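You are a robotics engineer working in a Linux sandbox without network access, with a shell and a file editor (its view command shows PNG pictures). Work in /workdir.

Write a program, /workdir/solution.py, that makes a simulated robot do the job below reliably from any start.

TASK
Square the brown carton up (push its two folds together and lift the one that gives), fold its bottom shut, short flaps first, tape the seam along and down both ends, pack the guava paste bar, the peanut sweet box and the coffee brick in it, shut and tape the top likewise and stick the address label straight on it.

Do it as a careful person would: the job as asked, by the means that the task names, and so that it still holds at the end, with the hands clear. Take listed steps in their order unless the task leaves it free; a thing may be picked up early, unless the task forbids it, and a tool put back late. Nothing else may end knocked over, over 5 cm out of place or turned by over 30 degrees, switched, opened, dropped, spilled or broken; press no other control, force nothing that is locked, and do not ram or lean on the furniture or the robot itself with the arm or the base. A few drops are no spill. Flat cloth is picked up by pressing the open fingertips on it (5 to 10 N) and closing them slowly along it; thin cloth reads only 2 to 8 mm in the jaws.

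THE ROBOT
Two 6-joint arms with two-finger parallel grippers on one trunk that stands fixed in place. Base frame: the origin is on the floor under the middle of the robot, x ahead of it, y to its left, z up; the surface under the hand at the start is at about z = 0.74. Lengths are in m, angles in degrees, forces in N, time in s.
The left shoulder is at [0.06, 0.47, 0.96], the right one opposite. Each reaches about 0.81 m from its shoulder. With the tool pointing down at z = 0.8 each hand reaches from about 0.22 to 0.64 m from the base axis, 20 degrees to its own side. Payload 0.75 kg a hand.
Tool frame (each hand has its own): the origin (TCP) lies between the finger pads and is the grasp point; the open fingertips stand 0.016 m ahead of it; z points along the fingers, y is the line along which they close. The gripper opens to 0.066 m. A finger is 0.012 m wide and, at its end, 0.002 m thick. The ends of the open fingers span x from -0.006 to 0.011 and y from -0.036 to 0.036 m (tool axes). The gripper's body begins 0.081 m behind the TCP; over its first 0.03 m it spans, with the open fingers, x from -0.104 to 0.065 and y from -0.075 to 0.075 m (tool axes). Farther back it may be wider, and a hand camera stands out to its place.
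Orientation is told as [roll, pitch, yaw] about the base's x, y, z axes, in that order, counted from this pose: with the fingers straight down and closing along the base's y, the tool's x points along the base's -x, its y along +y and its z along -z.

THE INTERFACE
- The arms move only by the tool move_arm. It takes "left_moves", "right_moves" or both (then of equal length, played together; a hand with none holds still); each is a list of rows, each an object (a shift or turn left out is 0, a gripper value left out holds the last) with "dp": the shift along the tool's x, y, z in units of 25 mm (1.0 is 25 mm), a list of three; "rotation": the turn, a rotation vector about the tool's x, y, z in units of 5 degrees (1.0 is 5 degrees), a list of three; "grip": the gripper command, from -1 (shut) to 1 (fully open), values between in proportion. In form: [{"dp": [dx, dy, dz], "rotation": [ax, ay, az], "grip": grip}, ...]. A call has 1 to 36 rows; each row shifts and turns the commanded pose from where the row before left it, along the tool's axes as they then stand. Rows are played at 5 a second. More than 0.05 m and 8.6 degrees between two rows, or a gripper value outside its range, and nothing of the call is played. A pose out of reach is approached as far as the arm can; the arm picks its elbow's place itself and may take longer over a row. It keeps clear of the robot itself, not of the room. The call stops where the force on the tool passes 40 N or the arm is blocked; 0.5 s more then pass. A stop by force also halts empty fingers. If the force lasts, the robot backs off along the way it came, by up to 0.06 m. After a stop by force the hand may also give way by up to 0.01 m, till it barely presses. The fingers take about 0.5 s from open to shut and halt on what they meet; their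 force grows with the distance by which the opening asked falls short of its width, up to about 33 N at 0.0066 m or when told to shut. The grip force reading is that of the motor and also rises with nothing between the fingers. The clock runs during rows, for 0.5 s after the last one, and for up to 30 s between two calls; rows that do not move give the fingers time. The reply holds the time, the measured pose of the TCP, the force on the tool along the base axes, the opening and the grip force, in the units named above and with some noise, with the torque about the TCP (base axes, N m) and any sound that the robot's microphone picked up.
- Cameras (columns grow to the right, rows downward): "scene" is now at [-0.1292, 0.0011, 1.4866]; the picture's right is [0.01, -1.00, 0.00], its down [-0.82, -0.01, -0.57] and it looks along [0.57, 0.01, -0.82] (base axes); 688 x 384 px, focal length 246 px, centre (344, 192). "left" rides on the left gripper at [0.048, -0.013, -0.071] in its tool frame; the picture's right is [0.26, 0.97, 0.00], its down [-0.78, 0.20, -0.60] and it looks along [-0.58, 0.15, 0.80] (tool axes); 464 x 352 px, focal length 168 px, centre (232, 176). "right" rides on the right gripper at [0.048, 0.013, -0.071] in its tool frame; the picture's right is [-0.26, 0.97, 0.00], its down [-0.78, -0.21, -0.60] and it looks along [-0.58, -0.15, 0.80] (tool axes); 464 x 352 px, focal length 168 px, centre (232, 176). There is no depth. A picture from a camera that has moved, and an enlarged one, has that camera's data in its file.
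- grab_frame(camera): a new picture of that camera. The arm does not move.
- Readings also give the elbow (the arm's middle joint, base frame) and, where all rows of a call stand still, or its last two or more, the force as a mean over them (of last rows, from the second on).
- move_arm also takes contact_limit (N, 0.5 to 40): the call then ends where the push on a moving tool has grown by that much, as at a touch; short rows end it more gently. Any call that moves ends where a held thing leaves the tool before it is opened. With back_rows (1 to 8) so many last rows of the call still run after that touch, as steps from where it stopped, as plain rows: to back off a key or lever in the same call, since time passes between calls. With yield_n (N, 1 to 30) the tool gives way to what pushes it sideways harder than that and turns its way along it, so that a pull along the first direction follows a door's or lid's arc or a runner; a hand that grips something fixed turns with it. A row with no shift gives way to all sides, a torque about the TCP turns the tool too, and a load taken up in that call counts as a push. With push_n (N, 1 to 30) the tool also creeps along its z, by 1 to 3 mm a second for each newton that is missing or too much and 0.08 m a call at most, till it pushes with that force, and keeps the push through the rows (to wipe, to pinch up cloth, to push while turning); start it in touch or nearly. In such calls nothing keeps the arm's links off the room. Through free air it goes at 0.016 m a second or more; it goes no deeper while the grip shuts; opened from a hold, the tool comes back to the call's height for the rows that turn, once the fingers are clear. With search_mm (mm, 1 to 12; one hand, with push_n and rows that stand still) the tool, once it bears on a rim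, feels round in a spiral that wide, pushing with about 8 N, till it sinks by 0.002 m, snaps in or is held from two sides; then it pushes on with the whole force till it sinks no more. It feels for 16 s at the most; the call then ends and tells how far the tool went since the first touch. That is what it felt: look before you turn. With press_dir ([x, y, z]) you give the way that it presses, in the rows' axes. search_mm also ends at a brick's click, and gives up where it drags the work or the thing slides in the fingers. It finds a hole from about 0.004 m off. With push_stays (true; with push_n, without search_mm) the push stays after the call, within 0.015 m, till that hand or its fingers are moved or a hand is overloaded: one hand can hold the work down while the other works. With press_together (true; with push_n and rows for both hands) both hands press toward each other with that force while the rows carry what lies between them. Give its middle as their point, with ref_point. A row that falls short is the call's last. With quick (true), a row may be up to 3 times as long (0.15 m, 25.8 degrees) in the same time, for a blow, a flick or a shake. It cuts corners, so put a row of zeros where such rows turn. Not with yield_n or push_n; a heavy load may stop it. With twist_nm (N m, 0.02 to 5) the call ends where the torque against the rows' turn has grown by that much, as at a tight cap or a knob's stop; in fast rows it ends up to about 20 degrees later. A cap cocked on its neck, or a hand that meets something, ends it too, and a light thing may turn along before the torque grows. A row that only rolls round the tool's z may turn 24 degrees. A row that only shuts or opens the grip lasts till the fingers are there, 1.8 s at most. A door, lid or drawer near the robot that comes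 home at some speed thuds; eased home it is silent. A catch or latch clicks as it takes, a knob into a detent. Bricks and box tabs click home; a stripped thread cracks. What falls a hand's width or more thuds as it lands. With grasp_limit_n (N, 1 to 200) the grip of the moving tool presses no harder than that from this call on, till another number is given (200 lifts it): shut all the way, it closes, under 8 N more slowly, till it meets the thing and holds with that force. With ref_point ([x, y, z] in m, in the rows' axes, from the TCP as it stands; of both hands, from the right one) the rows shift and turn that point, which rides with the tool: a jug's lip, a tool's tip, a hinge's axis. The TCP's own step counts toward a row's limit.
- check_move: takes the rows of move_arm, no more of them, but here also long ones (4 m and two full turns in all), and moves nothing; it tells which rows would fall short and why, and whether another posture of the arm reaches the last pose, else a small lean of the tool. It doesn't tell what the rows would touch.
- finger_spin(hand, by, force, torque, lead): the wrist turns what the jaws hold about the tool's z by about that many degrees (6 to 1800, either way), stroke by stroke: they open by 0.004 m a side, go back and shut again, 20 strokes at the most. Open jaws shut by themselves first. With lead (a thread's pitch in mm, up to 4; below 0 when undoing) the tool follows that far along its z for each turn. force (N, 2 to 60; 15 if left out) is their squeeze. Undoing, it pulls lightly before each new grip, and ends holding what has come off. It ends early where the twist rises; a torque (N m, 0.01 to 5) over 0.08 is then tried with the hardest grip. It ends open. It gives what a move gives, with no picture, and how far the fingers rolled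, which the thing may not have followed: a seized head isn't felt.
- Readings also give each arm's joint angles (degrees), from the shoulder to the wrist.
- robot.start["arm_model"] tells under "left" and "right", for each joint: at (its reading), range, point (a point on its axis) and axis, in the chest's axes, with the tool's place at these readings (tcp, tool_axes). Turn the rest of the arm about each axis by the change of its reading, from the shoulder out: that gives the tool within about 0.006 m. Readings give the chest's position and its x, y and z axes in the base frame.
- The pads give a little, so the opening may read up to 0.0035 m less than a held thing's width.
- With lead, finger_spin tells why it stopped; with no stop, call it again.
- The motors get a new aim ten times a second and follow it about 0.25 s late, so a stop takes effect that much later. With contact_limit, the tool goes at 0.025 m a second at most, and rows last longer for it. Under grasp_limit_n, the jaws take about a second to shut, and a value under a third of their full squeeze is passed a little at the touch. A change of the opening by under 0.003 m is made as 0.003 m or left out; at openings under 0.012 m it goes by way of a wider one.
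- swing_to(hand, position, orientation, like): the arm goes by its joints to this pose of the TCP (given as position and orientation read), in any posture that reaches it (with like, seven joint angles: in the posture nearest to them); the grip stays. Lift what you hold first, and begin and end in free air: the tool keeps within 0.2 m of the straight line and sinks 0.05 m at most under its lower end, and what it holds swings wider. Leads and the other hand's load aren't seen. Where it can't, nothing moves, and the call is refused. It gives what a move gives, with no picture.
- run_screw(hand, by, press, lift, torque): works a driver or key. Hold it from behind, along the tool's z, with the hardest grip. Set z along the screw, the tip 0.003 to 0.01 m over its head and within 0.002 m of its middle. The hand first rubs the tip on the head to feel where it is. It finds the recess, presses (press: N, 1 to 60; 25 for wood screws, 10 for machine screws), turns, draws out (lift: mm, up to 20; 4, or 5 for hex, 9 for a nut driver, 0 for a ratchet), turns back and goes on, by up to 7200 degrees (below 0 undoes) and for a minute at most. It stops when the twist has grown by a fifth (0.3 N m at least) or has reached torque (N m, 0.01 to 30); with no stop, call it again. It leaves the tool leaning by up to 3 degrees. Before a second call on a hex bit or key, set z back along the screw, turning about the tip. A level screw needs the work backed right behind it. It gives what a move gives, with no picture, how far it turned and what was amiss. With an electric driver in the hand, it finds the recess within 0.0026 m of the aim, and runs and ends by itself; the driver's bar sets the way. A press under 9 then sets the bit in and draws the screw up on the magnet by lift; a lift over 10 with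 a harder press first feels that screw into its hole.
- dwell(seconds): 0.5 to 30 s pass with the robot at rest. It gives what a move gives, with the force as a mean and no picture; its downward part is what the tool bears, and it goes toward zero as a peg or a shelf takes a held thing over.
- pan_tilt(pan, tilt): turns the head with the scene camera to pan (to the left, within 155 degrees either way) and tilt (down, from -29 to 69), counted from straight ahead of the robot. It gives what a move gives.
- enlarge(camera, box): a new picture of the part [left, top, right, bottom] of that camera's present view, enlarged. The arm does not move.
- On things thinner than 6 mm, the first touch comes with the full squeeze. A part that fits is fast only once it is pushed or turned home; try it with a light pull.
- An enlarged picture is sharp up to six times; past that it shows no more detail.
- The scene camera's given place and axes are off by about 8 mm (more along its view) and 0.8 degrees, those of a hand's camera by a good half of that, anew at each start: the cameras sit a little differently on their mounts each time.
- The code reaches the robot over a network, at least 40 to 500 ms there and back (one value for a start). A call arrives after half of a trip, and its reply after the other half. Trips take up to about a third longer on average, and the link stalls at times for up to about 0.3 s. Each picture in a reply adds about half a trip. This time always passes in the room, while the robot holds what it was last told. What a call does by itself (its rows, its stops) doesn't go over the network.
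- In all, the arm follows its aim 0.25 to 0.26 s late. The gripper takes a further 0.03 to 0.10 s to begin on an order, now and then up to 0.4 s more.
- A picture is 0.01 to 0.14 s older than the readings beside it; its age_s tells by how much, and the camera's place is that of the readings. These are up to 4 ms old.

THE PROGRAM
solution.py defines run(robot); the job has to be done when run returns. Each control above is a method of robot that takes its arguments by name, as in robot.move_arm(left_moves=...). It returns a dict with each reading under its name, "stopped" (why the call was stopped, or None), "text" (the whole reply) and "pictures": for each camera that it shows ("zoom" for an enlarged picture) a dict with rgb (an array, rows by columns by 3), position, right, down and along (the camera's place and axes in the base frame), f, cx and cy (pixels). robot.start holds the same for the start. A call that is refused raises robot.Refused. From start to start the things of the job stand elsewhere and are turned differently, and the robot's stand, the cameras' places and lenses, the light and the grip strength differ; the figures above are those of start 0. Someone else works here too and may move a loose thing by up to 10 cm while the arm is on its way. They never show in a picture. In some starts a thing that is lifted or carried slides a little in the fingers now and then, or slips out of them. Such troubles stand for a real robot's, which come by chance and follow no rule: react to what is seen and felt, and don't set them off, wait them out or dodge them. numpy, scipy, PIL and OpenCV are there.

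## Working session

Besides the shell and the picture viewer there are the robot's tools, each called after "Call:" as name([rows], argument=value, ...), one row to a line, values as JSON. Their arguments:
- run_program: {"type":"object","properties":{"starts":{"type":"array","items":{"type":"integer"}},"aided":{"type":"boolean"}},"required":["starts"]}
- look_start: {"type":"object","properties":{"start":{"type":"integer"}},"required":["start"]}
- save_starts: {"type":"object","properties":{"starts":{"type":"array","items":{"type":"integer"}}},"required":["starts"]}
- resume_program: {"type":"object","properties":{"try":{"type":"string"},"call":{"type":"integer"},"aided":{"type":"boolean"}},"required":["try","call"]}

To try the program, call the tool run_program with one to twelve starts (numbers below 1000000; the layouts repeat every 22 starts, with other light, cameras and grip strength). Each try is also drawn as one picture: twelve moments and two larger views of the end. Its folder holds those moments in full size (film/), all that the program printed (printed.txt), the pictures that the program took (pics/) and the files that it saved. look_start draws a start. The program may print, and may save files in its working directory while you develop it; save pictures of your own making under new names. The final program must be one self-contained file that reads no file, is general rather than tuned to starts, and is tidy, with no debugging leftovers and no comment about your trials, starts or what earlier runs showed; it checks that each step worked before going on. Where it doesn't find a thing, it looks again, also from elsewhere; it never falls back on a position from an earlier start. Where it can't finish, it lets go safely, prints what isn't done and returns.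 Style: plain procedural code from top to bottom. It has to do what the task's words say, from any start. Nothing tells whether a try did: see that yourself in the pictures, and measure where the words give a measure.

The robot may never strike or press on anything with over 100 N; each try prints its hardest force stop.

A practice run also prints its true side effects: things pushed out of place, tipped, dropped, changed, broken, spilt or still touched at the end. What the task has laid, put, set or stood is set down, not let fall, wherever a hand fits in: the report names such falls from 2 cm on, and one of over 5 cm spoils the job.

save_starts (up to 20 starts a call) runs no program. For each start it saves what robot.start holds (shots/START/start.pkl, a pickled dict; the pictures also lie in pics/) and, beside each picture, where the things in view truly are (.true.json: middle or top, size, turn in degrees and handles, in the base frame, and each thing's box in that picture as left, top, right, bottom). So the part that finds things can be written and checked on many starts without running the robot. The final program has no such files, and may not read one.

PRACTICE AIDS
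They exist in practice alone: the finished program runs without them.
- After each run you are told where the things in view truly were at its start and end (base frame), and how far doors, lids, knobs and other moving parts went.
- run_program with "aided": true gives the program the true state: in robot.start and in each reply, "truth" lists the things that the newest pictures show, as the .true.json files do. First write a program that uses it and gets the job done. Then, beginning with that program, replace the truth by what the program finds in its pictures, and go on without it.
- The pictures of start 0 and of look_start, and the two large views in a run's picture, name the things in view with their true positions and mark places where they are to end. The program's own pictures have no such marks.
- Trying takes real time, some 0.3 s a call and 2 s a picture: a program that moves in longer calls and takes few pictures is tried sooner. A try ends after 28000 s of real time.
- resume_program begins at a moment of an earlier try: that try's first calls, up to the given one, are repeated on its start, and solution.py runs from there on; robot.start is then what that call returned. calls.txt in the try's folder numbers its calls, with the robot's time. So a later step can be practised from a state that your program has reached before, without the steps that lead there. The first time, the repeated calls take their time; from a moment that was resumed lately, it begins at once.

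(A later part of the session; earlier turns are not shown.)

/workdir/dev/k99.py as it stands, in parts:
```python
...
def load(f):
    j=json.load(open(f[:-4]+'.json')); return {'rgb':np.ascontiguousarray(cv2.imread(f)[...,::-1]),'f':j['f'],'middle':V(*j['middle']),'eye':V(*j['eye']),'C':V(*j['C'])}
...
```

View /tmp/m.png

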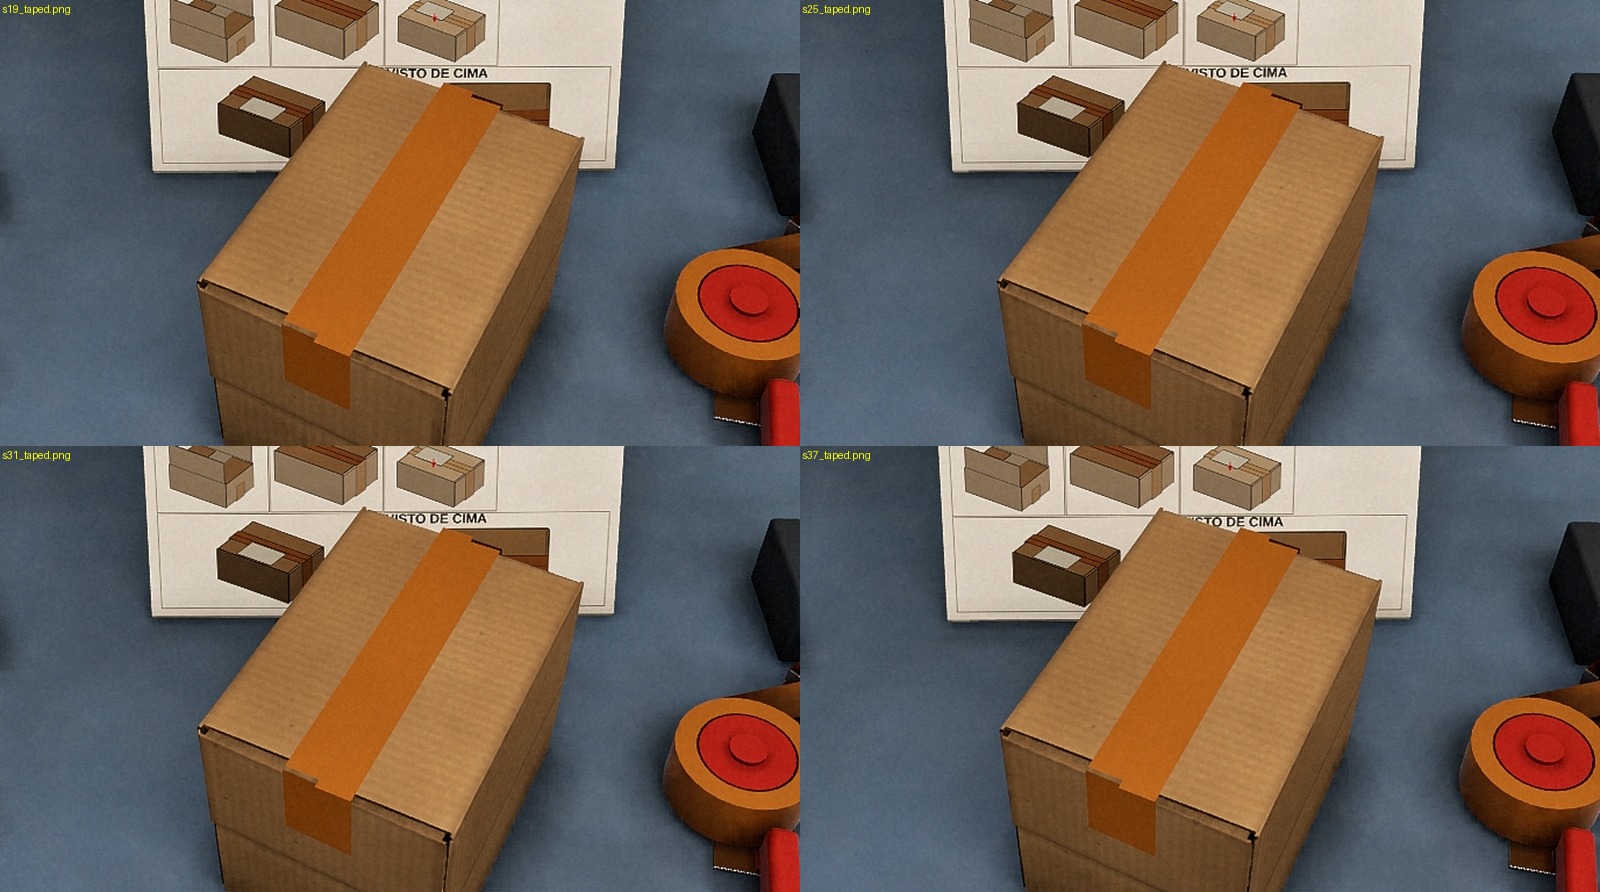

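```bash
cd /workdir/dev; grep -nE "^ *[0-9#]*.*(tape|seam) " ../runs/169_start10/log.txt | cut -c1-240 | head -30; cat ../runs/169_start10/s19_taped.json | head -c 900; echo; ls ../runs/169_start8/*taped.png; cat dbg.py | head -120; cat see.py cam.py
```

```text
155:   seam [-0.002 -0.8  ] 0.385235
188:   tape [-0.017  0.269  0.279  0.274  0.276  0.291  0.273  0.279  0.274  0.261  0.259  0.272  0.228  0.358]
189:TROUBLE #400 652s the tape is not all along the seam and down both ends | tape:1479
193:   tape [-0.014  0.284  0.28   0.271  0.268  0.276  0.268  0.274  0.269  0.271  0.274  0.269  0.229  0.343]
205:   seam [ 0.004 -4.   ] 0.009770069
242:   tape [0.003 0.268 0.275 0.275 0.268 0.275 0.269 0.274 0.268 0.266 0.263 0.273 0.237 0.344]
243:TROUBLE #482 798s the tape is not all along the seam and down both ends | tape:1479
247:   tape [-0.017  0.271  0.26   0.266  0.267  0.277  0.274  0.271  0.267  0.274  0.267  0.269  0.224  0.345]
259:   seam [-0.01 -2.  ] 0.0121280905
293:   tape [0.003 0.277 0.272 0.274 0.283 0.276 0.267 0.268 0.273 0.265 0.264 0.273 0.242 0.343]
294:TROUBLE #562 942s the tape is not all along the seam and down both ends | tape:1479
298:   tape [0.007 0.274 0.278 0.268 0.279 0.283 0.271 0.277 0.269 0.27  0.269 0.275 0.221 0.349]
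310:   seam [ 0.002 -4.   ] 0.012600365
344:   tape [0.186 0.286 0.266 0.27  0.271 0.278 0.275 0.285 0.269 0.269 0.267 0.268 0.227 0.329]
345:   tape [0.226 0.18 ]
{"f": 997.1, "middle": [290.7, 159.5], "told": ["scene", null, [-0.1182, 0.0001, 1.5017], [[0.0016, -0.7063, 0.7079], [-1.0, -0.0011, 0.0011], [0.0, -0.7079, -0.7063]]], "eye": [-0.11221329410851714, -0.0011741543088021906, 1.489093690131325], "C": [[0.007695094795457559, -0.7172535074598718, 0.696758818783516], [-0.9999329586916104, 0.0006650415909568662, 0.01166429774673566], [-0.008831369964160613, -0.6968001295599561, -0.7171984985691092]], "truth": {}, "extra": {"m": [0.42307475790650684, -0.03559061866999172, 0.74], "yaw": 64.74730813037023, "rim": 0.187}, "cal": [{"left": [-0.7438085750371621, 0.19194802515437487, -0.22487938284210812, 0.6328773732106797, -1.9805433770834948, 4.458910449289435], "right": [-0.36655887964514927, -0.02701045222893443, 0.4409679727999164, -0.07677933426314609, -0.9673943323124604, -1.7957079817536494]}, {"left": [0.00023557112062473504, 0.003403844510
../runs/169_start8/s75_taped.png
../runs/169_start8/s77_taped.png
../runs/169_start8/s81_taped.png
../runs/169_start8/s83_taped.png
../runs/169_start8/s87_taped.png
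import json
np.set_printoptions(precision=4, suppress=True, linewidth=200)
T = {}
HEARD=[]
def heard():
    h=','.join(HEARD); HEARD.clear(); return h and 'HEARD '+h
def note(r):
    S['calls'] = S.get('calls', -1) + 1
    if r.get('heard'): HEARD.append(r['heard'])
    for t in r.get('truth', []): T[t['name'].replace('brown carton ', '')] = dict(t, at=S['r']['clock'])
DRY=False
def expect(f):
    if not f(): raise SystemExit('expect')
def said(why):
    if 'reach' in why: print([(k,v) for k,v in S['r'].items() if 'reach' in k])
    print('  stop:', re.sub(r'stopped in |the force on the tool |; the commanded.*| by as much as was asked|\(the readings.*?\)', '', why))
def check_reach(h, pose, q):
    if margin(h, pose, q) < -3 and S.get('warned') != S['r']['clock']: print('  !reach', h, pose[0], q.round()); S['warned'] = S['r']['clock']
def tell(*a): print('  ',*[np.round(x,3) if isinstance(x,(np.ndarray,tuple)) else x for x in a])
def snap(name, p=(0.42, 0.0, 0.85), span=0.8, cam='scene'):
    if DRY: return
    if cam not in S['whole']: picture(cam)
    P = picture(cam) if (span is None or cam!='scene' and span==0.8) else close_up(V(*p), span, cam)
    keep(name, P); return P
def preset(k):
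    """calibration of start 4 or 5, for resumed experiments"""
    o,m=CAL[k]
    for h in HANDS: S['offset'][h]=V(*o[h]); adopt(h)
    for c in m: S['mount'][c]=V(*m[c])
    for c in m: picture(c)
CAL={4: ({'left': [0.9154, -0.2947, 0.1355, -1.8893, 1.3519, -1.3371], 'right': [-1.4699, -0.3031, -0.0953, 4.6031, 1.4582, 2.4503]}, {'left': [-0.0002, 0.0022, 0.0013, 0.2342, 0.349, -0.196], 'right': [0.0002, 0.0013, -0.0007, 0.2928, 0.0021, -0.0226], 'scene': [-0.0048, 0.0002, 0.019, 0.4811, -0.6196, -0.0441]}), 5: ({'left': [1.4463, -0.2844, 0.251, -2.6118, 0.3499, 1.3432], 'right': [-1.1647, 0.1252, -0.3412, 4.1278, -0.6461, -2.4669]}, {'left': [-0.0045, -0.0026, -0.007, 0.1322, -0.0987, 0.0588], 'right': [0.0012, -0.0038, -0.0025, 0.2167, -0.1618, -0.024], 'scene': [0.0064, -0.0045, -0.0021, 0.257, -0.6133, -0.7371]})}
def plain(v):
    if isinstance(v, dict): return {k: plain(x) for k, x in v.items()}
    if isinstance(v, (list, tuple)): return [plain(x) for x in v]
    return v.tolist() if isinstance(v, (np.ndarray, np.generic)) else v
def keep(name, P, **extra):
    if DRY: return
    S['n'] = S.get('n', 0) + 1
    cv2.imwrite('s%02d_%s.png' % (S['n'], name), P['rgb'][..., ::-1])
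    json.dump(plain({k: v for k, v in P.items() if k not in ('rgb','maps')} | {'truth': T, 'extra': extra, 'cal': [S['offset'],S['mount']], 'r': {k: v for k, v in S['r'].items() if k.startswith(('left', 'right', 'clock'))}}), open('s%02d_%s.json' % (S['n'], name), 'w'))
def sh(tag, *hs, a=False):
    t = ' '.join('|%s %s lag %s F%s' % (h[0], ' '.join('%.0f' % (1000*x) for x in now(h)[0]), ','.join('%.0f' % (1000*x) for x in lag(h)), ','.join('%.0f' % x for x in force(h))) + (' w%.1f' % (1000*width(h)) if 0.001 < width(h) < 0.064 else '') for h in hs)
    print('%s %.0fs %s %s %s' % (tag, S['r']['clock'], t, angles() if a else '', heard()))
def angles():
    if not T: return ''
    return ' '.join('%s=%.0f' % (''.join(w[0] for w in k.split()), t['now']) for k, t in sorted(T.items(), key=lambda kv: kv[0].split()[::-1]) if 'now' in t and t['at'] == S['r']['clock'] and abs(t['now']) > 2.5 and abs(t['now']-90) > 1.1 and k not in ('back wall','right wall')) + ''.join(' %s%s %s' % (k[:2], [round(1000*x) for x in T[k].get('top', T[k].get('centre'))], T[k].get('yaw','')) for k in ([k for k in ('inside','brown carton','back wall') if k in T and T[k]['at'] == S['r']['clock']][:1]))

import builtins, traceback
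def print(*a):
    """details go to log.txt; only say() reaches the reply"""
    if DRY: return builtins.print(*a)
    with open('log.txt', 'a') as f: builtins.print(*a, file=f)
def say(*a):
    print(*a)
    if not DRY: builtins.print(*a)
def seen(P, shape, guess, x, camera, visible, coloured, spilt, trust=0):
    parts = shape(*x); name = parts[-1][0].replace(' ','') + str(len(parts)); im = P['rgb'].copy()
    print('   %s %s %s %s moved %s vis %.2f col %.2f spilt %.2f' % ('seen stays' if trust else 'seen', name, camera, np.round(x * (1000, 1000, 1, 1)[:len(x)]).astype(int), np.round((x - guess) * (1000, 1000, 1, 1)[:len(x)]).astype(int), visible, coloured, spilt))
    if coloured < 0.9 or visible < 0.5 or trust and camera in HANDS:
        keep(('poor_' if coloured < 0.9 or visible < 0.5 else 'stays_') + name, P, guess=guess, x=x, outline=[[c, p] for c, p in parts])
def where(e):
    return ' '.join('%s:%d' % (f.name, f.lineno) for f in traceback.extract_tb(e.__traceback__) if f.name not in ('attempt', 'play', 'move', 'go', 'require', 'run', 'main', 'do_steps'))
def failed(step, trouble):
    say('TROUBLE #%d %.0fs %s | %s' % (S['calls'], S['r']['clock'], str(trouble)[:150], where(trouble))); sh('at', *HANDS); snap('trouble')
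    S['troubles'] = S.get('troubles', 0) + 1
    if S['troubles'] >= GIVE_UP and 'moved while' not in str(trouble): raise SystemExit('trouble')
GIVE_UP = 12
def calibrated(sightings):
    print('sightings', len(sightings), 'CAL', plain([{k: v.round(4) for k, v in S[n].items()} for n in ('offset', 'mount')]))
def fitted(pictures, parts):
    if DRY: return
    for P in pictures:
        im=P['rgb'].copy()
        for m in paint(P, parts).values(): cv2.drawContours(im, cv2.findContours(m, cv2.RETR_LIST, cv2.CHAIN_APPROX_NONE)[0], -1, (0, 255, 0), 1)
        keep('fit', {**P, 'rgb': im})
def rolled(w, m, yaw, rim, h=None):
    if DRY: return
    B = np.stack([along(yaw + 90), along(yaw), Z], 1); p, R = now('right'); f = lambda v: ','.join('%.0f' % x for x in v)
    print('   roll %.0f,%.0f,%.0f at %s F %s w%.1f %s' % (1000 * w[0], 1000 * w[1], w[2], f(1000 * (p + R @ S['gun'][0] - m - (rim + 0.002) * Z) @ B), f(force('right') @ B), 1000 * width('right'), heard()))
def do_steps(first, last=99):
    for k, (what, step, *args) in list(enumerate(STEPS))[first:last + 1]:
        print('STEP %d #%d %.0fs %s %s' % (k, S['calls'], S['r']['clock'], what, plain([S[k] for k in ('carton','rim','short','near','far','gun place') if k in S]))); S['step'] = k
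        attempt(step, *args)
    say('ALL DONE %.0fs' % S['r']['clock'])
def recall(run):
    """calibration from an earlier run's log, for resumed experiments"""
    CAL['x'] = eval(run); preset('x')
def run(robot):
    begin(robot)
    try: main(robot)
    except BaseException as e:
        say('ABORT step', S.get('step'), repr(e), '' if isinstance(e, SystemExit) else where(e))
def gun_truth():
    for cam in ('scene','right','left'):
        take(S['robot'].grab_frame(camera=cam)); t=T.get('red tape gun')
        if t and t['at']==S['r']['clock']: break
    else: print('  gun unseen')
    c=V(*t['centre'])
    if t['tilt']<2: return c, rot(Z,t['yaw'])
    G0=now('right')[1]@S['gun'][1]
    def res(v):
        G=Rot.from_rotvec(v).as_matrix()@G0
        return np.r_[(G@V(-0.0954,-0.0173,0)-(V(*t['handles'][0])-c))/0.001,(np.degrees(np.arccos(G[2,2]))-t['tilt'])/0.5,(np.degrees(v)@G0[:,0])/0.3]
    return c, Rot.from_rotvec(least_squares(res,np.zeros(3)).x).as_matrix()@G0
def box_now():
    t=T['brown carton']; ts=[T[k] for k in ('left wall','right wall','back wall') if k in T]
    if T['left wall']['at']==T.get('right wall',{'at':0})['at']>t['at']:
        a=[T[k] for k in ('left wall','right wall')]; m=(V(*a[0]['centre'])+V(*a[1]['centre']))/2; return V(m[0],m[1],TABLE), wrap(heading(V(*a[0]['centre'])-m)-90-45,180)+45
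    o=max(ts,key=lambda v:v['at']); yaw=wrap(t['yaw']+90-45,180)+45; c=V(*t['centre']); n=along(yaw)*np.sign((V(*o['centre'])-c)@along(yaw))
    return V(*(c+0.0867*n)[:2],TABLE), yaw
def gs(w,m,yaw,rim,h0=None):
    r0=S['r']; gs1(w,m,yaw,rim); S['r']={**S['r'],'heard':r0.get('heard','')}
def gs1(w,m,yaw,rim):
    """true roller in the box's axes; twist of the gun in the grip about its own handle, pivot and roller axes"""
    h=heard(); c,G=gun_truth(); mt,yt=box_now(); B=np.stack([along(yaw+90),along(yaw),Z],1); p,R=now('right'); f=lambda v:','.join('%.0f'%x for x in v)
    r=(c+G@ROLLER-mt-(rim+0.002)*Z)@np.stack([along(yt+90),along(yt),Z],1)
    print('   roll %.0f,%.0f,%.0f fk %s true %s psi%.0f axis %s twist %s F %s w%.1f box %s %s'%(1000*w[0],1000*w[1],w[2],f(1000*(p+R@S['gun'][0]-m-(rim+0.002)*Z)@B),f(1000*r),np.degrees(np.arctan2(-G[:,0]@B[:,0],-G[2,0])),f(np.degrees(V(G[:,2]@along(yt+90),G[2,2]))),f(rotvec(S['gun'][1].T@R.T@G)),f(force('right')@B),1000*width('right'),f([*(1000*(mt-m)@B)[:2],yt-yaw]),h))
def views(tag,m,yaw,rim):
    if DRY: return
    c,G=gun_truth(); box=box_now(); p,R=now('right'); ex=dict(gun=[c,G],box=box,seen=[m,yaw],hand=[p,R],held=S['gun'],rim=rim)


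# ---------------------------------------------------------------- finding things

def colours(P):
    """For each colour of interest, a map that is 1 where it shows, -1 where it does not, and 0 where it may be hidden."""
    hue, sat, val = cv2.split(cv2.cvtColor(cv2.GaussianBlur(P['rgb'].astype('f') / 255, (0, 0), 0.8), cv2.COLOR_RGB2HSV))
    warm, red, green, blue = (hue > 17) & (hue < 50), (hue < 10) | (hue > 335), (hue > 60) & (hue < 175), (hue > 185) & (hue < 270)
    shows = {'brown': warm & (sat > 0.3) & (sat <= 0.7), 'orange': warm & (sat > 0.7), 'amber': warm & (sat > 0.4),
             'white': (sat < np.where(blue, 0.12, 0.24)) & (val > 0.55), 'red': red & (sat > 0.45), 'green': green & (sat > 0.3),
             'not blue': ~blue & (sat > 0.15), 'grey': (sat < np.where(blue, 0.15, 0.3)) & (val > 0.33) & (val < 0.8)}
    hidden = (val < 0.09) | (val < 0.45) & ((sat * val < 0.05) | ~blue & (sat < 0.3))
    result = {name: np.where(cv2.morphologyEx(mask.astype(np.uint8), cv2.MORPH_CLOSE, np.ones((7, 7))), 1.0, -1.0) for name, mask in shows.items()}
    result['brown'][shows['orange'] | shows['red'] | shows['green'] | shows['white']] = 0
    for name, tint in (('red', red | (hue > 290) | shows['brown']), ('orange', warm & (val > 0.75)), ('green', green | shows['brown']), ('not blue', sat < 0.15),
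                       ('grey', shows['brown'])):
        result[name][(result[name] < 0) & (tint | shows['white'])] = 0
    return {name: (values * (~hidden | shows[name] & (name == 'grey'))).astype('f') for name, values in result.items()}


def block(low, high):
    return V(*[(x, y, z) for x in (low[0], high[0]) for y in (low[1], high[1]) for z in (low[2], high[2])])


def drum(x, y, radius, *heights):
    return V(*[V(x, y, z) + radius * along(a) for z in heights for a in range(0, 360, 12)])


def placed(parts, p, R):
    return [(colour, p + points @ R.T) for colour, points in parts]


def paint(P, parts):
    """Where each colour of a thing should show. Its parts are convex, and later ones cover earlier ones."""
    canvas, names = np.zeros(P['rgb'].shape[:2], np.uint8), sorted({colour for colour, _ in parts})
    for colour, points in parts:
        outline = cv2.convexHull(np.clip(16 * project(P, points), -1e5, 1e5).astype(np.int32))
        cv2.fillConvexPoly(canvas, outline, 1 + names.index(colour), shift=4)
    return {colour: cv2.inRange(canvas, 1 + k, 1 + k) for k, colour in enumerate(names)}


def maps(P):
    if 'maps' not in P:
        P['maps'] = colours(P)
    return P['maps']


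def support(P, parts):
    """Pixels that bear a thing out, less those that speak against it."""
    return sum(cv2.mean(maps(P)[colour], mask)[0] * cv2.countNonZero(mask) for colour, mask in paint(P, parts).items())


def shares(pictures, parts):
    """How much of a thing is in sight, how much of that has the thing's colour, and how much of what lies round it."""
    inside, around = [], []
    for P in pictures:
        for colour, mask in paint(P, parts).items():
            inside.append(maps(P)[colour][mask > 0])
            around.append(maps(P)[colour][cv2.dilate(mask, np.ones((25, 25))) > cv2.dilate(mask, np.ones((9, 9)))])
    inside, around = np.concatenate(inside), np.concatenate(around)
    return np.count_nonzero(inside) / (len(inside) + 1), *(np.sum(v > 0) / (np.count_nonzero(v) + 1) for v in (inside, around))


def fit(pictures, shape, guess, steps, trust=0.0):
    """The figures with which a shape covers its colours best; `trust` holds them to the guess."""
    def misfit(x):
        return trust * x @ x - sum(support(P, shape(*(guess + x * steps))) for P in pictures)
    x = np.zeros(len(steps))
    for size in (1, -0.4, 0.15):
        simplex = x + size * np.eye(len(x) + 1, len(x), -1)
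        x = minimize(misfit, x, method='Nelder-Mead', options={'initial_simplex': simplex, 'xatol': 0.01, 'fatol': 5}).x
    return guess + x * steps


def within(p, region):
    return np.all(region[0] < p[:2]) and np.all(p[:2] < region[1])


def search(P, shape, turns, region):
    """Guesses at a thing in that region of the table, from the patches of its colours: the best for each form that it may have."""
    patches, guesses = {'grey': np.zeros((0, 2))}, []
    for turn in turns:
        for colour, points in dict(shape(0, 0, *turn)).items():
            if colour not in patches:
                _, _, stats, middles = cv2.connectedComponentsWithStats((maps(P)[colour] > 0).astype(np.uint8))
                patches[colour] = middles[1:][stats[1:, 4] > 40]
            guesses += [V(*p[:2], *turn) for p in land(P, patches[colour], points.mean(0)) - points.mean(0) if within(p, region)]
    best = {}
    for guess in sorted(guesses, key=lambda g: -support(P, shape(*g))):
        best.setdefault(tuple(guess[3:]), guess)
    return best.values()


def framed(P, parts):
    return all(within(project(P, points.mean(0)), (0, P['rgb'].shape[1::-1])) for _, points in parts)


# ---------------------------------------------------------------- cameras

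def posed(P, offset, mount):
    """The picture with its camera's true place and axes, given the joints' offsets and the cameras' seats on their mounts."""
    camera, q, eye, C = P['told']
    eye, C = eye + C @ mount[camera][:3], C @ turned(mount[camera][3:])
    if camera in HANDS:
        (p, R), (true_p, true_R) = forward(camera, q), forward(camera, q + offset[camera])
        eye, C = true_p + true_R @ R.T @ (eye - p), true_R @ R.T @ C
    return {**P, 'eye': eye, 'C': C}


def view(P, camera):
    q = read_joints(camera) - S['offset'][camera] if camera in HANDS else None
    return posed({'rgb': np.ascontiguousarray(P['rgb']), 'f': P['f'], 'middle': V(P['cx'], P['cy']) - 0.5,
                  'told': (camera, q, V(*P['position']), np.stack([P['right'], P['down'], P['along']], 1))}, S['offset'], S['mount'])


def project(P, points):
    d = (points - P['eye']) @ P['C']
    return P['middle'] + P['f'] * d[..., :2] / np.maximum(d[..., 2:], 0.01)


def rays(P, pixels):
    return np.insert((pixels - P['middle']) / P['f'], 2, 1, axis=-1) @ P['C'].T


def land(P, pixels, point, normal=Z):
    """Where the rays through some pixels meet a plane."""
    d = rays(P, pixels)
    return P['eye'] + d * ((point - P['eye']) @ normal / (d @ normal))[..., None]


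def sample(P, values, points):
    """The values that a map of the picture has along rows of points."""
    return cv2.remap(values, project(P, points).astype('f'), None, cv2.INTER_LINEAR)


def picture(camera):
    P = view(take(S['robot'].grab_frame(camera=camera))['pictures'][camera], camera)
    S['whole'][camera] = P, now(camera) if camera in HANDS else None
    return P


def close_up(point, span, camera='scene'):
    """An enlarged picture of what lies round a point, about `span` metres wide."""
    P, pose = S['whole'][camera]
    if camera in HANDS:
        p, R = now(camera)
        point = pose[0] + pose[1] @ R.T @ (point - p)
    size = V(*P['rgb'].shape[1::-1])
    half = size / 2 * min(1, P['f'] * span / np.linalg.norm(point - P['eye']) / size[0])
    c = np.clip(project(P, point), half, size - half)
    return view(take(S['robot'].enlarge(camera=camera, box=[*map(float, c - half), *map(float, c + half)]))['pictures']['zoom'], camera)
```

```bash
cd /workdir/dev; cat > k100.py <<'E'
import sys, json, numpy as np, cv2
ims=[]
for f in sys.argv[1:]:
    J=json.load(open(f.replace('.png','.json'))); im=cv2.imread(f)
    eye,C=np.array(J['eye']),np.array(J['C']); m=np.array(J['extra']['m']); yaw=J['extra']['yaw']; rim=J['extra']['rim']
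    al=lambda a: np.array([np.cos(np.radians(a)),np.sin(np.radians(a)),0]); Z=np.array([0,0,1.])
    pr=lambda p: (np.array(J['middle'])+J['f']*((p-eye)@C)[:2]/((p-eye)@C)[2])
    im=cv2.resize(im,None,fx=1.4,fy=1.4); pi=lambda p: tuple(int(v) for v in (pr(p)+0.5)*1.4)
    t=al(yaw+90); top=m+(rim+0.002)*Z
    for e,d in [(e,0) for e in np.linspace(-0.11,0.11,12)]+[(0.1235,0.012),(0.1235,0.03)]:
        for n in (-0.045,0,0.045): cv2.circle(im,pi(top+e*t+n*al(yaw)-d*Z),2,(0,255,0),-1)
    cs=[top+a*0.1235*t+b*0.0885*al(yaw) for a,b in ((1,1),(1,-1),(-1,-1),(-1,1))]
    cv2.polylines(im,[np.array([pi(c) for c in cs])],True,(255,255,0),1)
    cv2.putText(im,f.split('runs/')[-1]+' %.1f'%yaw,(5,15),0,0.5,(0,255,255)); ims.append(cv2.resize(im,(800,446)))
while len(ims)%2: ims.append(0*ims[0])
cv2.imwrite('/tmp/m.png',np.vstack([np.hstack(ims[k:k+2]) for k in range(0,len(ims),2)]))
E
python3 k100.py ../runs/169_start10/s19_taped.png ../runs/169_start10/s37_taped.png ../runs/169_start8/s75_taped.png ../runs/169_start8/s77_taped.png ../runs/169_start8/s81_taped.png ../runs/169_start8/s87_taped.png; grep -nE "^ *(tape|seam) " ../runs/169_start8/log.txt | cut -c1-200
```

```text
193:   seam [ 0.007 -1.6  ] 0.4
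245:   tape [ 0.302  0.285  0.273  0.272  0.28  -0.026 -0.011 -0.012 -0.024 -0.01  -0.016 -0.008 -0.013 -0.008]
253:   tape [ 0.298  0.284  0.277  0.277  0.275 -0.041 -0.026 -0.022 -0.021 -0.003 -0.023 -0.014 -0.003 -0.002]
265:   seam [ 0.007 -1.2  ] 0.14484866
322:   tape [ 0.294  0.282  0.276  0.27   0.278 -0.026 -0.012 -0.012 -0.012 -0.007 -0.017 -0.006 -0.017 -0.01 ]
330:   tape [ 0.297  0.282  0.279  0.274  0.276 -0.032 -0.021 -0.019 -0.021 -0.006 -0.025 -0.013 -0.002  0.006]
342:   seam [ 0.007 -1.6  ] 0.14499335
383:   tape [0.298 0.28  0.278 0.271 0.272 0.267 0.283 0.278 0.273 0.274 0.273 0.283 0.401 0.395]
384:   tape [0.184 0.166]
```

View /tmp/m.png

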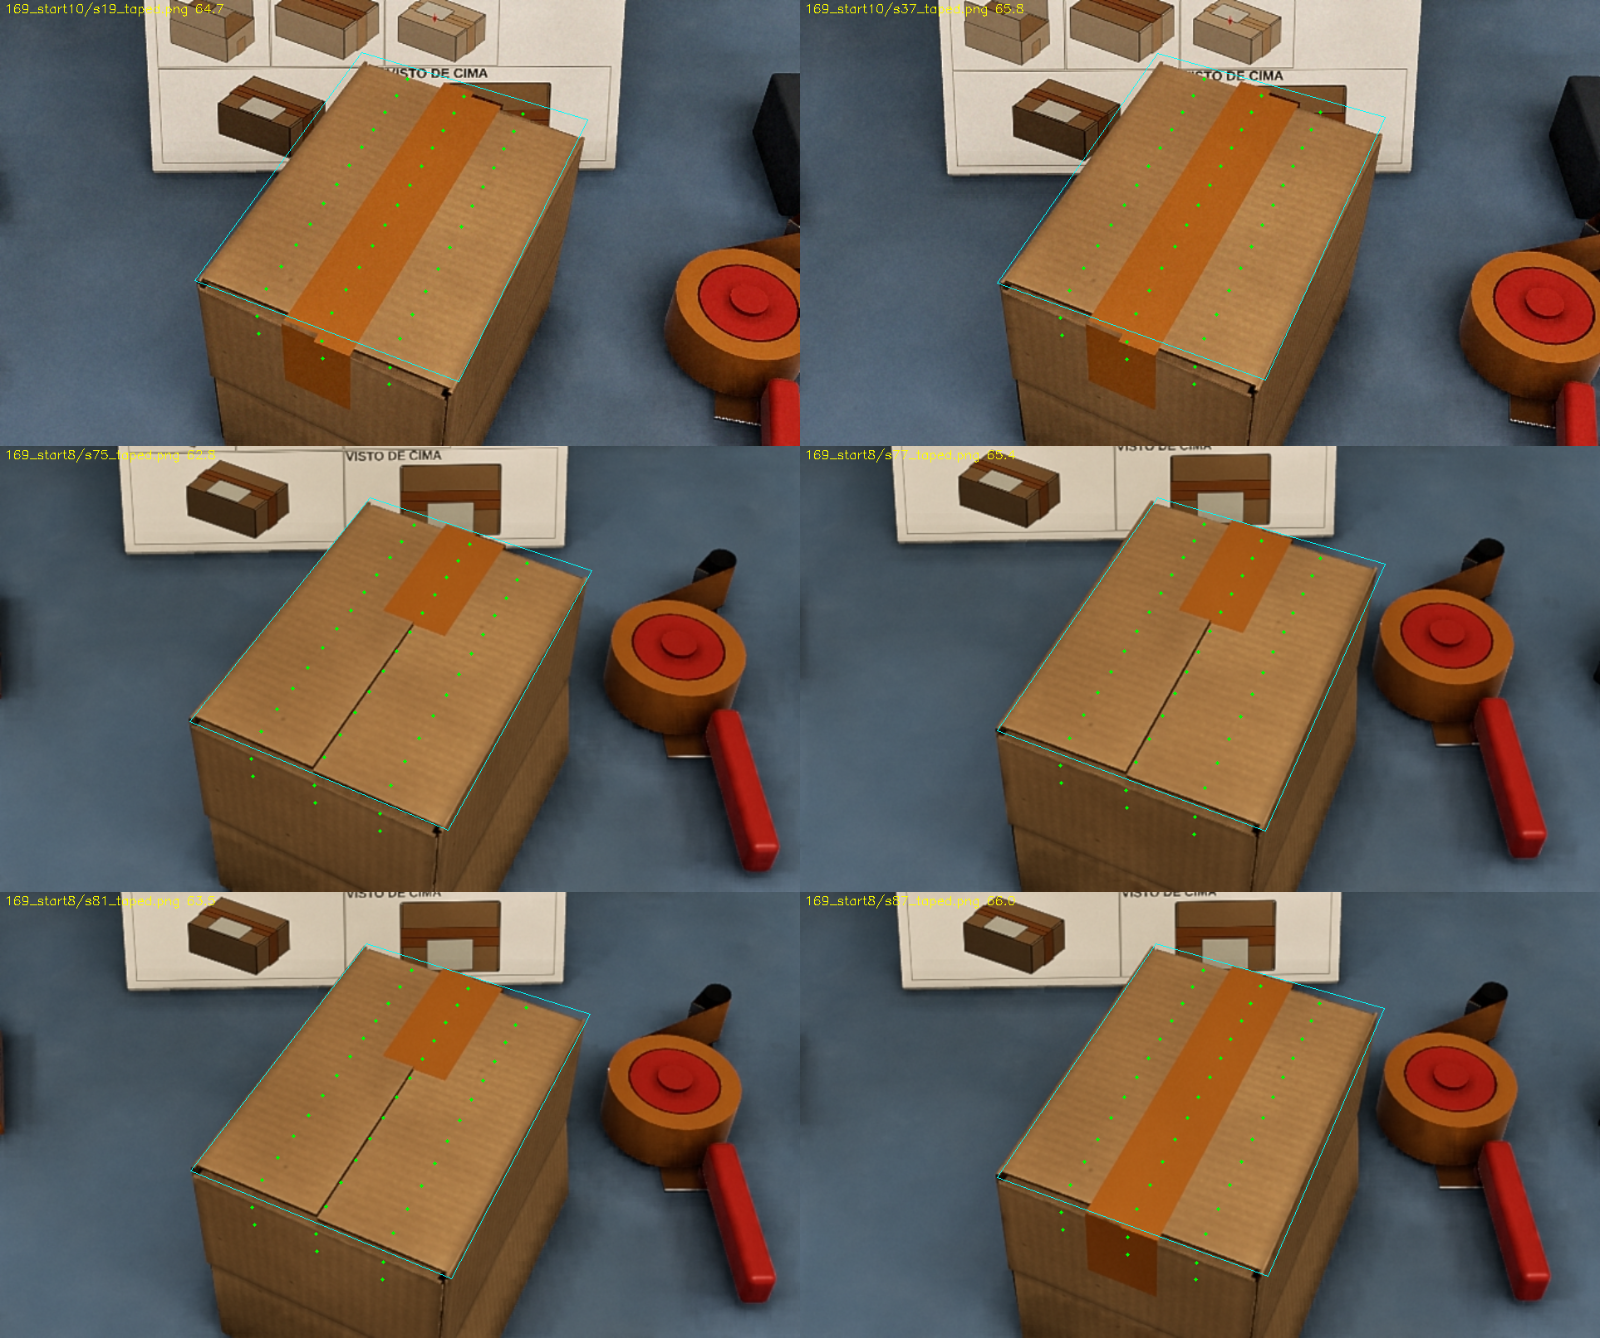

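```bash
cd /workdir/dev; sed -n 186,246p ../runs/169_start8/log.txt | cut -c1-170; echo ......; sed -n 340,382p ../runs/169_start8/log.txt | cut -c1-170
```

```text
shut 503s |r 355 -274 763 lag 0,-0,0 F-1,-3,5 w21.7  
eased 507s |r 354 -273 931 lag 1,-0,2 F2,2,-8 w21.9  
eased 509s |r 355 -273 932 lag 0,-0,1 F-1,-0,-9 w21.7  
   seen stays brown5 scene [420 -31  64] moved [1 0 0] vis 0.89 col 0.99 spilt 0.11
   seen stays brown5 scene [417 -33  66] moved [-1 -2  1] vis 0.71 col 0.99 spilt 0.11
held 526s |l 343 -1 948 lag 0,0,0 F0,-2,22 w42.8  
   seen stays brown5 scene [416 -34  65] moved [-3 -2  0] vis 0.66 col 0.98 spilt 0.04
   seam [ 0.007 -1.6  ] 0.4
   gun [ 4.192 -0.241 -1.982 -0.309 -0.372  0.854] [0.846 0.91  0.081]
   roll -180,-62,3 at -182,-192,-71 F 1,-0,-2 w21.7 
   roll -126,-53,9 at -122,1,-50 F -11,11,-4 w22.1 HEARD rip
   roll -126,-31,9 at -119,1,-29 F 0,-12,-11 w22.2 HEARD rip
   roll -126,-8,9 at -119,1,-6 F 2,-14,-12 w22.2 HEARD rip
   roll -130,20,9 at -127,6,18 F 8,-16,-13 w21.7 
   roll -95,24,0 at -95,6,25 F 8,-15,-14 w21.7 
   roll -92,12,0 at -88,8,15 F -4,7,8 w21.7 HEARD rip
   roll -74,12,0 at -72,9,14 F -8,12,13 w21.7 HEARD rip
   roll -56,12,0 at -55,8,13 F -7,12,13 w21.7 
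   roll -56,12,0 at -55,9,13 F -7,11,13 w21.7 
   roll -56,12,0 at -54,9,13 F -7,11,14 w21.7 
   roll -38,12,0 at -38,9,12 F -6,10,12 w21.7 HEARD rip
   roll -20,12,0 at -19,9,12 F -5,9,12 w21.7 HEARD rip
   roll 0,12,0 at 5,10,13 F -5,9,13 w21.9 
   roll 0,12,0 at 5,10,13 F -4,8,12 w21.9 
   roll 0,12,0 at 5,11,13 F -4,7,14 w21.9 
   roll 20,12,0 at 24,11,14 F -4,9,13 w21.9 
   roll 20,12,0 at 24,10,14 F -5,9,13 w21.9 
   roll 20,12,0 at 23,10,14 F -4,8,14 w21.9 
   roll 40,12,0 at 44,10,14 F -4,9,13 w21.9 
   roll 40,12,0 at 44,10,14 F -4,7,12 w21.9 
   roll 40,12,0 at 44,10,14 F -4,7,13 w21.9 
   roll 60,12,0 at 64,11,13 F -3,7,12 w21.9 
   roll 60,12,0 at 65,10,13 F -3,7,15 w21.9 
   roll 60,12,0 at 64,11,13 F -3,8,14 w21.9 
   roll 78,12,0 at 82,10,13 F -2,6,11 w21.9 
   roll 78,12,0 at 82,11,13 F -3,8,14 w21.9 
   roll 78,12,0 at 81,12,13 F -4,8,14 w21.9 
   roll 96,12,0 at 99,11,13 F -4,9,12 w21.9 HEARD snap
   roll 96,12,0 at 99,11,13 F -4,9,13 w21.9 
   roll 96,12,0 at 99,11,13 F -3,8,14 w21.9 
   roll 112,12,0 at 116,11,12 F -2,9,12 w21.9 
   roll 112,12,0 at 117,11,12 F -3,9,12 w21.9 
   roll 112,12,0 at 116,11,12 F -2,9,12 w21.9 
   roll 112,36,0 at 120,5,15 F 1,-13,-10 w21.9 
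   roll 157,-10,56 at 161,14,-14 F 5,3,5 w21.9 
   roll 152,-20,56 at 162,14,-14 F 13,12,2 w21.7 
   roll 130,-20,56 at 160,18,-12 F 17,10,2 w21.9 
   roll 130,-18,56 at 134,15,-11 F 4,-1,-6 w22.5 
   roll 130,-14,56 at 130,14,-7 F 6,-2,-8 w22.9 
   roll 130,-43,56 at 129,14,-41 F 6,2,1 w23.1 
   roll 130,-42,56 at 128,14,-41 F 7,0,-2 w23.2 
   roll 128,-41,46 at 124,12,-40 F 13,12,-3 w23.6 
   roll 128,-41,38 at 125,11,-43 F 13,12,-2 w23.6 
   roll 128,-41,32 at 125,11,-43 F 12,12,-1 w23.6 
   roll 130,35,55 at 124,5,26 F 2,5,-8 w23.7 
laid 630s |r 461 -279 762 lag -5,0,12 F-7,-4,8 w21.7  
   seen red3 scene [ 513 -262    0    4] moved [2 0 0 4] vis 0.99 col 0.96 spilt 0.06
   seen red3 scene [ 513 -261    0    9] moved [0 0 0 5] vis 1.00 col 0.96 spilt 0.06
   seen brown5 scene [427 -19  63] moved [ 8 13 -2] vis 0.91 col 0.99 spilt 0.07
   tape [ 0.302  0.285  0.273  0.272  0.28  -0.026 -0.011 -0.012 -0.024 -0.01  -0.016 -0.008 -0.013 -0.008]
TROUBLE #469 643s the tape is not all along the seam and down both ends | tape:1479
......
held 880s |l 340 -6 948 lag 0,0,0 F1,-1,22 w42.8  
   seen stays brown5 scene [413 -39  67] moved [-3 -3  1] vis 0.61 col 0.98 spilt 0.04
   seam [ 0.007 -1.6  ] 0.14499335
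   gun [ 4.84  -0.15  -1.587 -0.588 -0.408  0.723] [0.843 0.903 0.08 ]
   roll -180,-62,3 at -175,-191,-68 F 1,0,-2 w21.7 
   roll -126,-53,9 at -121,2,-50 F -14,13,-3 w22.1 
   roll -126,-53,9 at -113,6,-49 F -13,11,-4 w22.9 HEARD rip
   roll -126,-31,9 at -109,7,-27 F 2,-10,-9 w23.2 HEARD rip
   roll -126,-8,9 at -109,6,-8 F 4,-14,-11 w23.2 
   roll -126,-8,9 at -109,6,-8 F -3,-7,-6 w23.2 HEARD rip
   roll -130,20,9 at -125,8,15 F 9,-15,-12 w21.7 
  !reach right [ 0.5386 -0.0724  1.1436] [ 33.  41.  21.  22.  82. -31.]
   roll -95,24,0 at -95,6,26 F 8,-13,-11 w21.7 
   roll -92,12,0 at -89,9,15 F -9,13,12 w21.7 HEARD rip
   roll -74,12,0 at -74,9,14 F -8,11,14 w21.7 
   roll -74,12,0 at -73,9,14 F -8,10,13 w21.7 HEARD rip
   roll -56,12,0 at -57,9,14 F -8,9,12 w21.7 
   roll -56,12,0 at -57,9,14 F -7,10,13 w21.7 
   roll -56,12,0 at -57,9,14 F -8,10,15 w21.7 
   roll -38,12,0 at -37,10,13 F -7,10,13 w21.7 HEARD rip
   roll -20,12,0 at -19,10,13 F -6,9,12 w21.7 
   roll -20,12,0 at -19,10,13 F -7,10,13 w21.7 
   roll -20,12,0 at -18,11,13 F -6,9,14 w21.7 
   roll 0,12,0 at 1,11,14 F -5,8,13 w21.7 HEARD rip,rip
   roll 20,12,0 at 21,10,14 F -5,7,11 w21.7 HEARD rip
   roll 40,12,0 at 41,10,14 F -5,8,12 w21.7 HEARD rip
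   roll 60,12,0 at 62,9,14 F -5,8,10 w21.7 HEARD rip
   roll 78,12,0 at 78,11,14 F -5,9,11 w21.7 HEARD rip
   roll 96,12,0 at 99,11,14 F -4,9,11 w21.7 HEARD rip
   roll 111,12,0 at 112,11,14 F -3,9,11 w21.7 HEARD rip
   roll 111,36,0 at 118,7,25 F 2,-11,-11 w21.7 
   roll 157,-10,56 at 159,12,-20 F 1,1,-0 w21.7 
   roll 152,-20,56 at 148,13,-22 F 3,7,-3 w21.7 
   roll 130,-20,56 at 141,15,-18 F 13,12,-4 w21.9 HEARD rip
   roll 130,-51,56 at 138,18,-42 F 9,2,2 w22.1 HEARD rip
   roll 128,-50,46 at 124,12,-45 F 11,12,-6 w23.7 
   roll 128,-50,38 at 125,12,-45 F 11,9,-5 w23.6 HEARD snap
   roll 128,-50,32 at 126,14,-42 F 11,11,-2 w23.6 
   roll 130,35,55 at 125,10,35 F 1,2,-9 w23.6 
laid 972s |r 463 -278 762 lag -8,0,12 F-3,-2,6 w21.7  
   seen red3 scene [ 516 -261    0    3] moved [2 1 0 3] vis 0.99 col 0.96 spilt 0.06
   seen red3 scene [ 517 -261    0    6] moved [1 0 0 3] vis 0.99 col 0.96 spilt 0.06
   seen brown5 scene [416 -36  66] moved [0 0 0] vis 0.78 col 0.99 spilt 0.08
```

```bash
cd /workdir/runs; ls -d 1[3-6]* | wc -l; for d in $(ls -d 1[3-6]?_start*); do f=$d/log.txt; [ -f $f ] || continue; n=$(grep -c "roll -95,24" $f); t=$(grep -c "not all along" $f); echo "$d $n $t"; done | awk '{p+=$2; t+=$3; if($3>0) print} END{print p" passes", t" faults"}'; cd ../dev; cat k88.py | head -40
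```

```text
151
137_start58 0 1
140_start1004 0 1
141_start58 0 1
142_start47 0 1
150_start47 2 1
169_start10 4 3
169_start8 3 2
54 passes 10 faults
import sys,glob
# one letter per call, with the duration of slow moves
for st in sys.argv[1:]:
    L=[l.split() for l in open('../runs/%s/calls.txt'%st)]; t0=0; out=''
    for c in L:
        t=float(c[1]); d=t-t0; t0=t
        out+={'move_arm':'m','swing_to':'S','enlarge':'e','grab_frame':'G','dwell':'d'}.get(c[3],'?')+('(%.0f)'%d if d>4 and c[3]=='move_arm' else '')
        if int(c[0])%50==0: out+=' #%s '%c[0]
    print(st,out,'\n')
```

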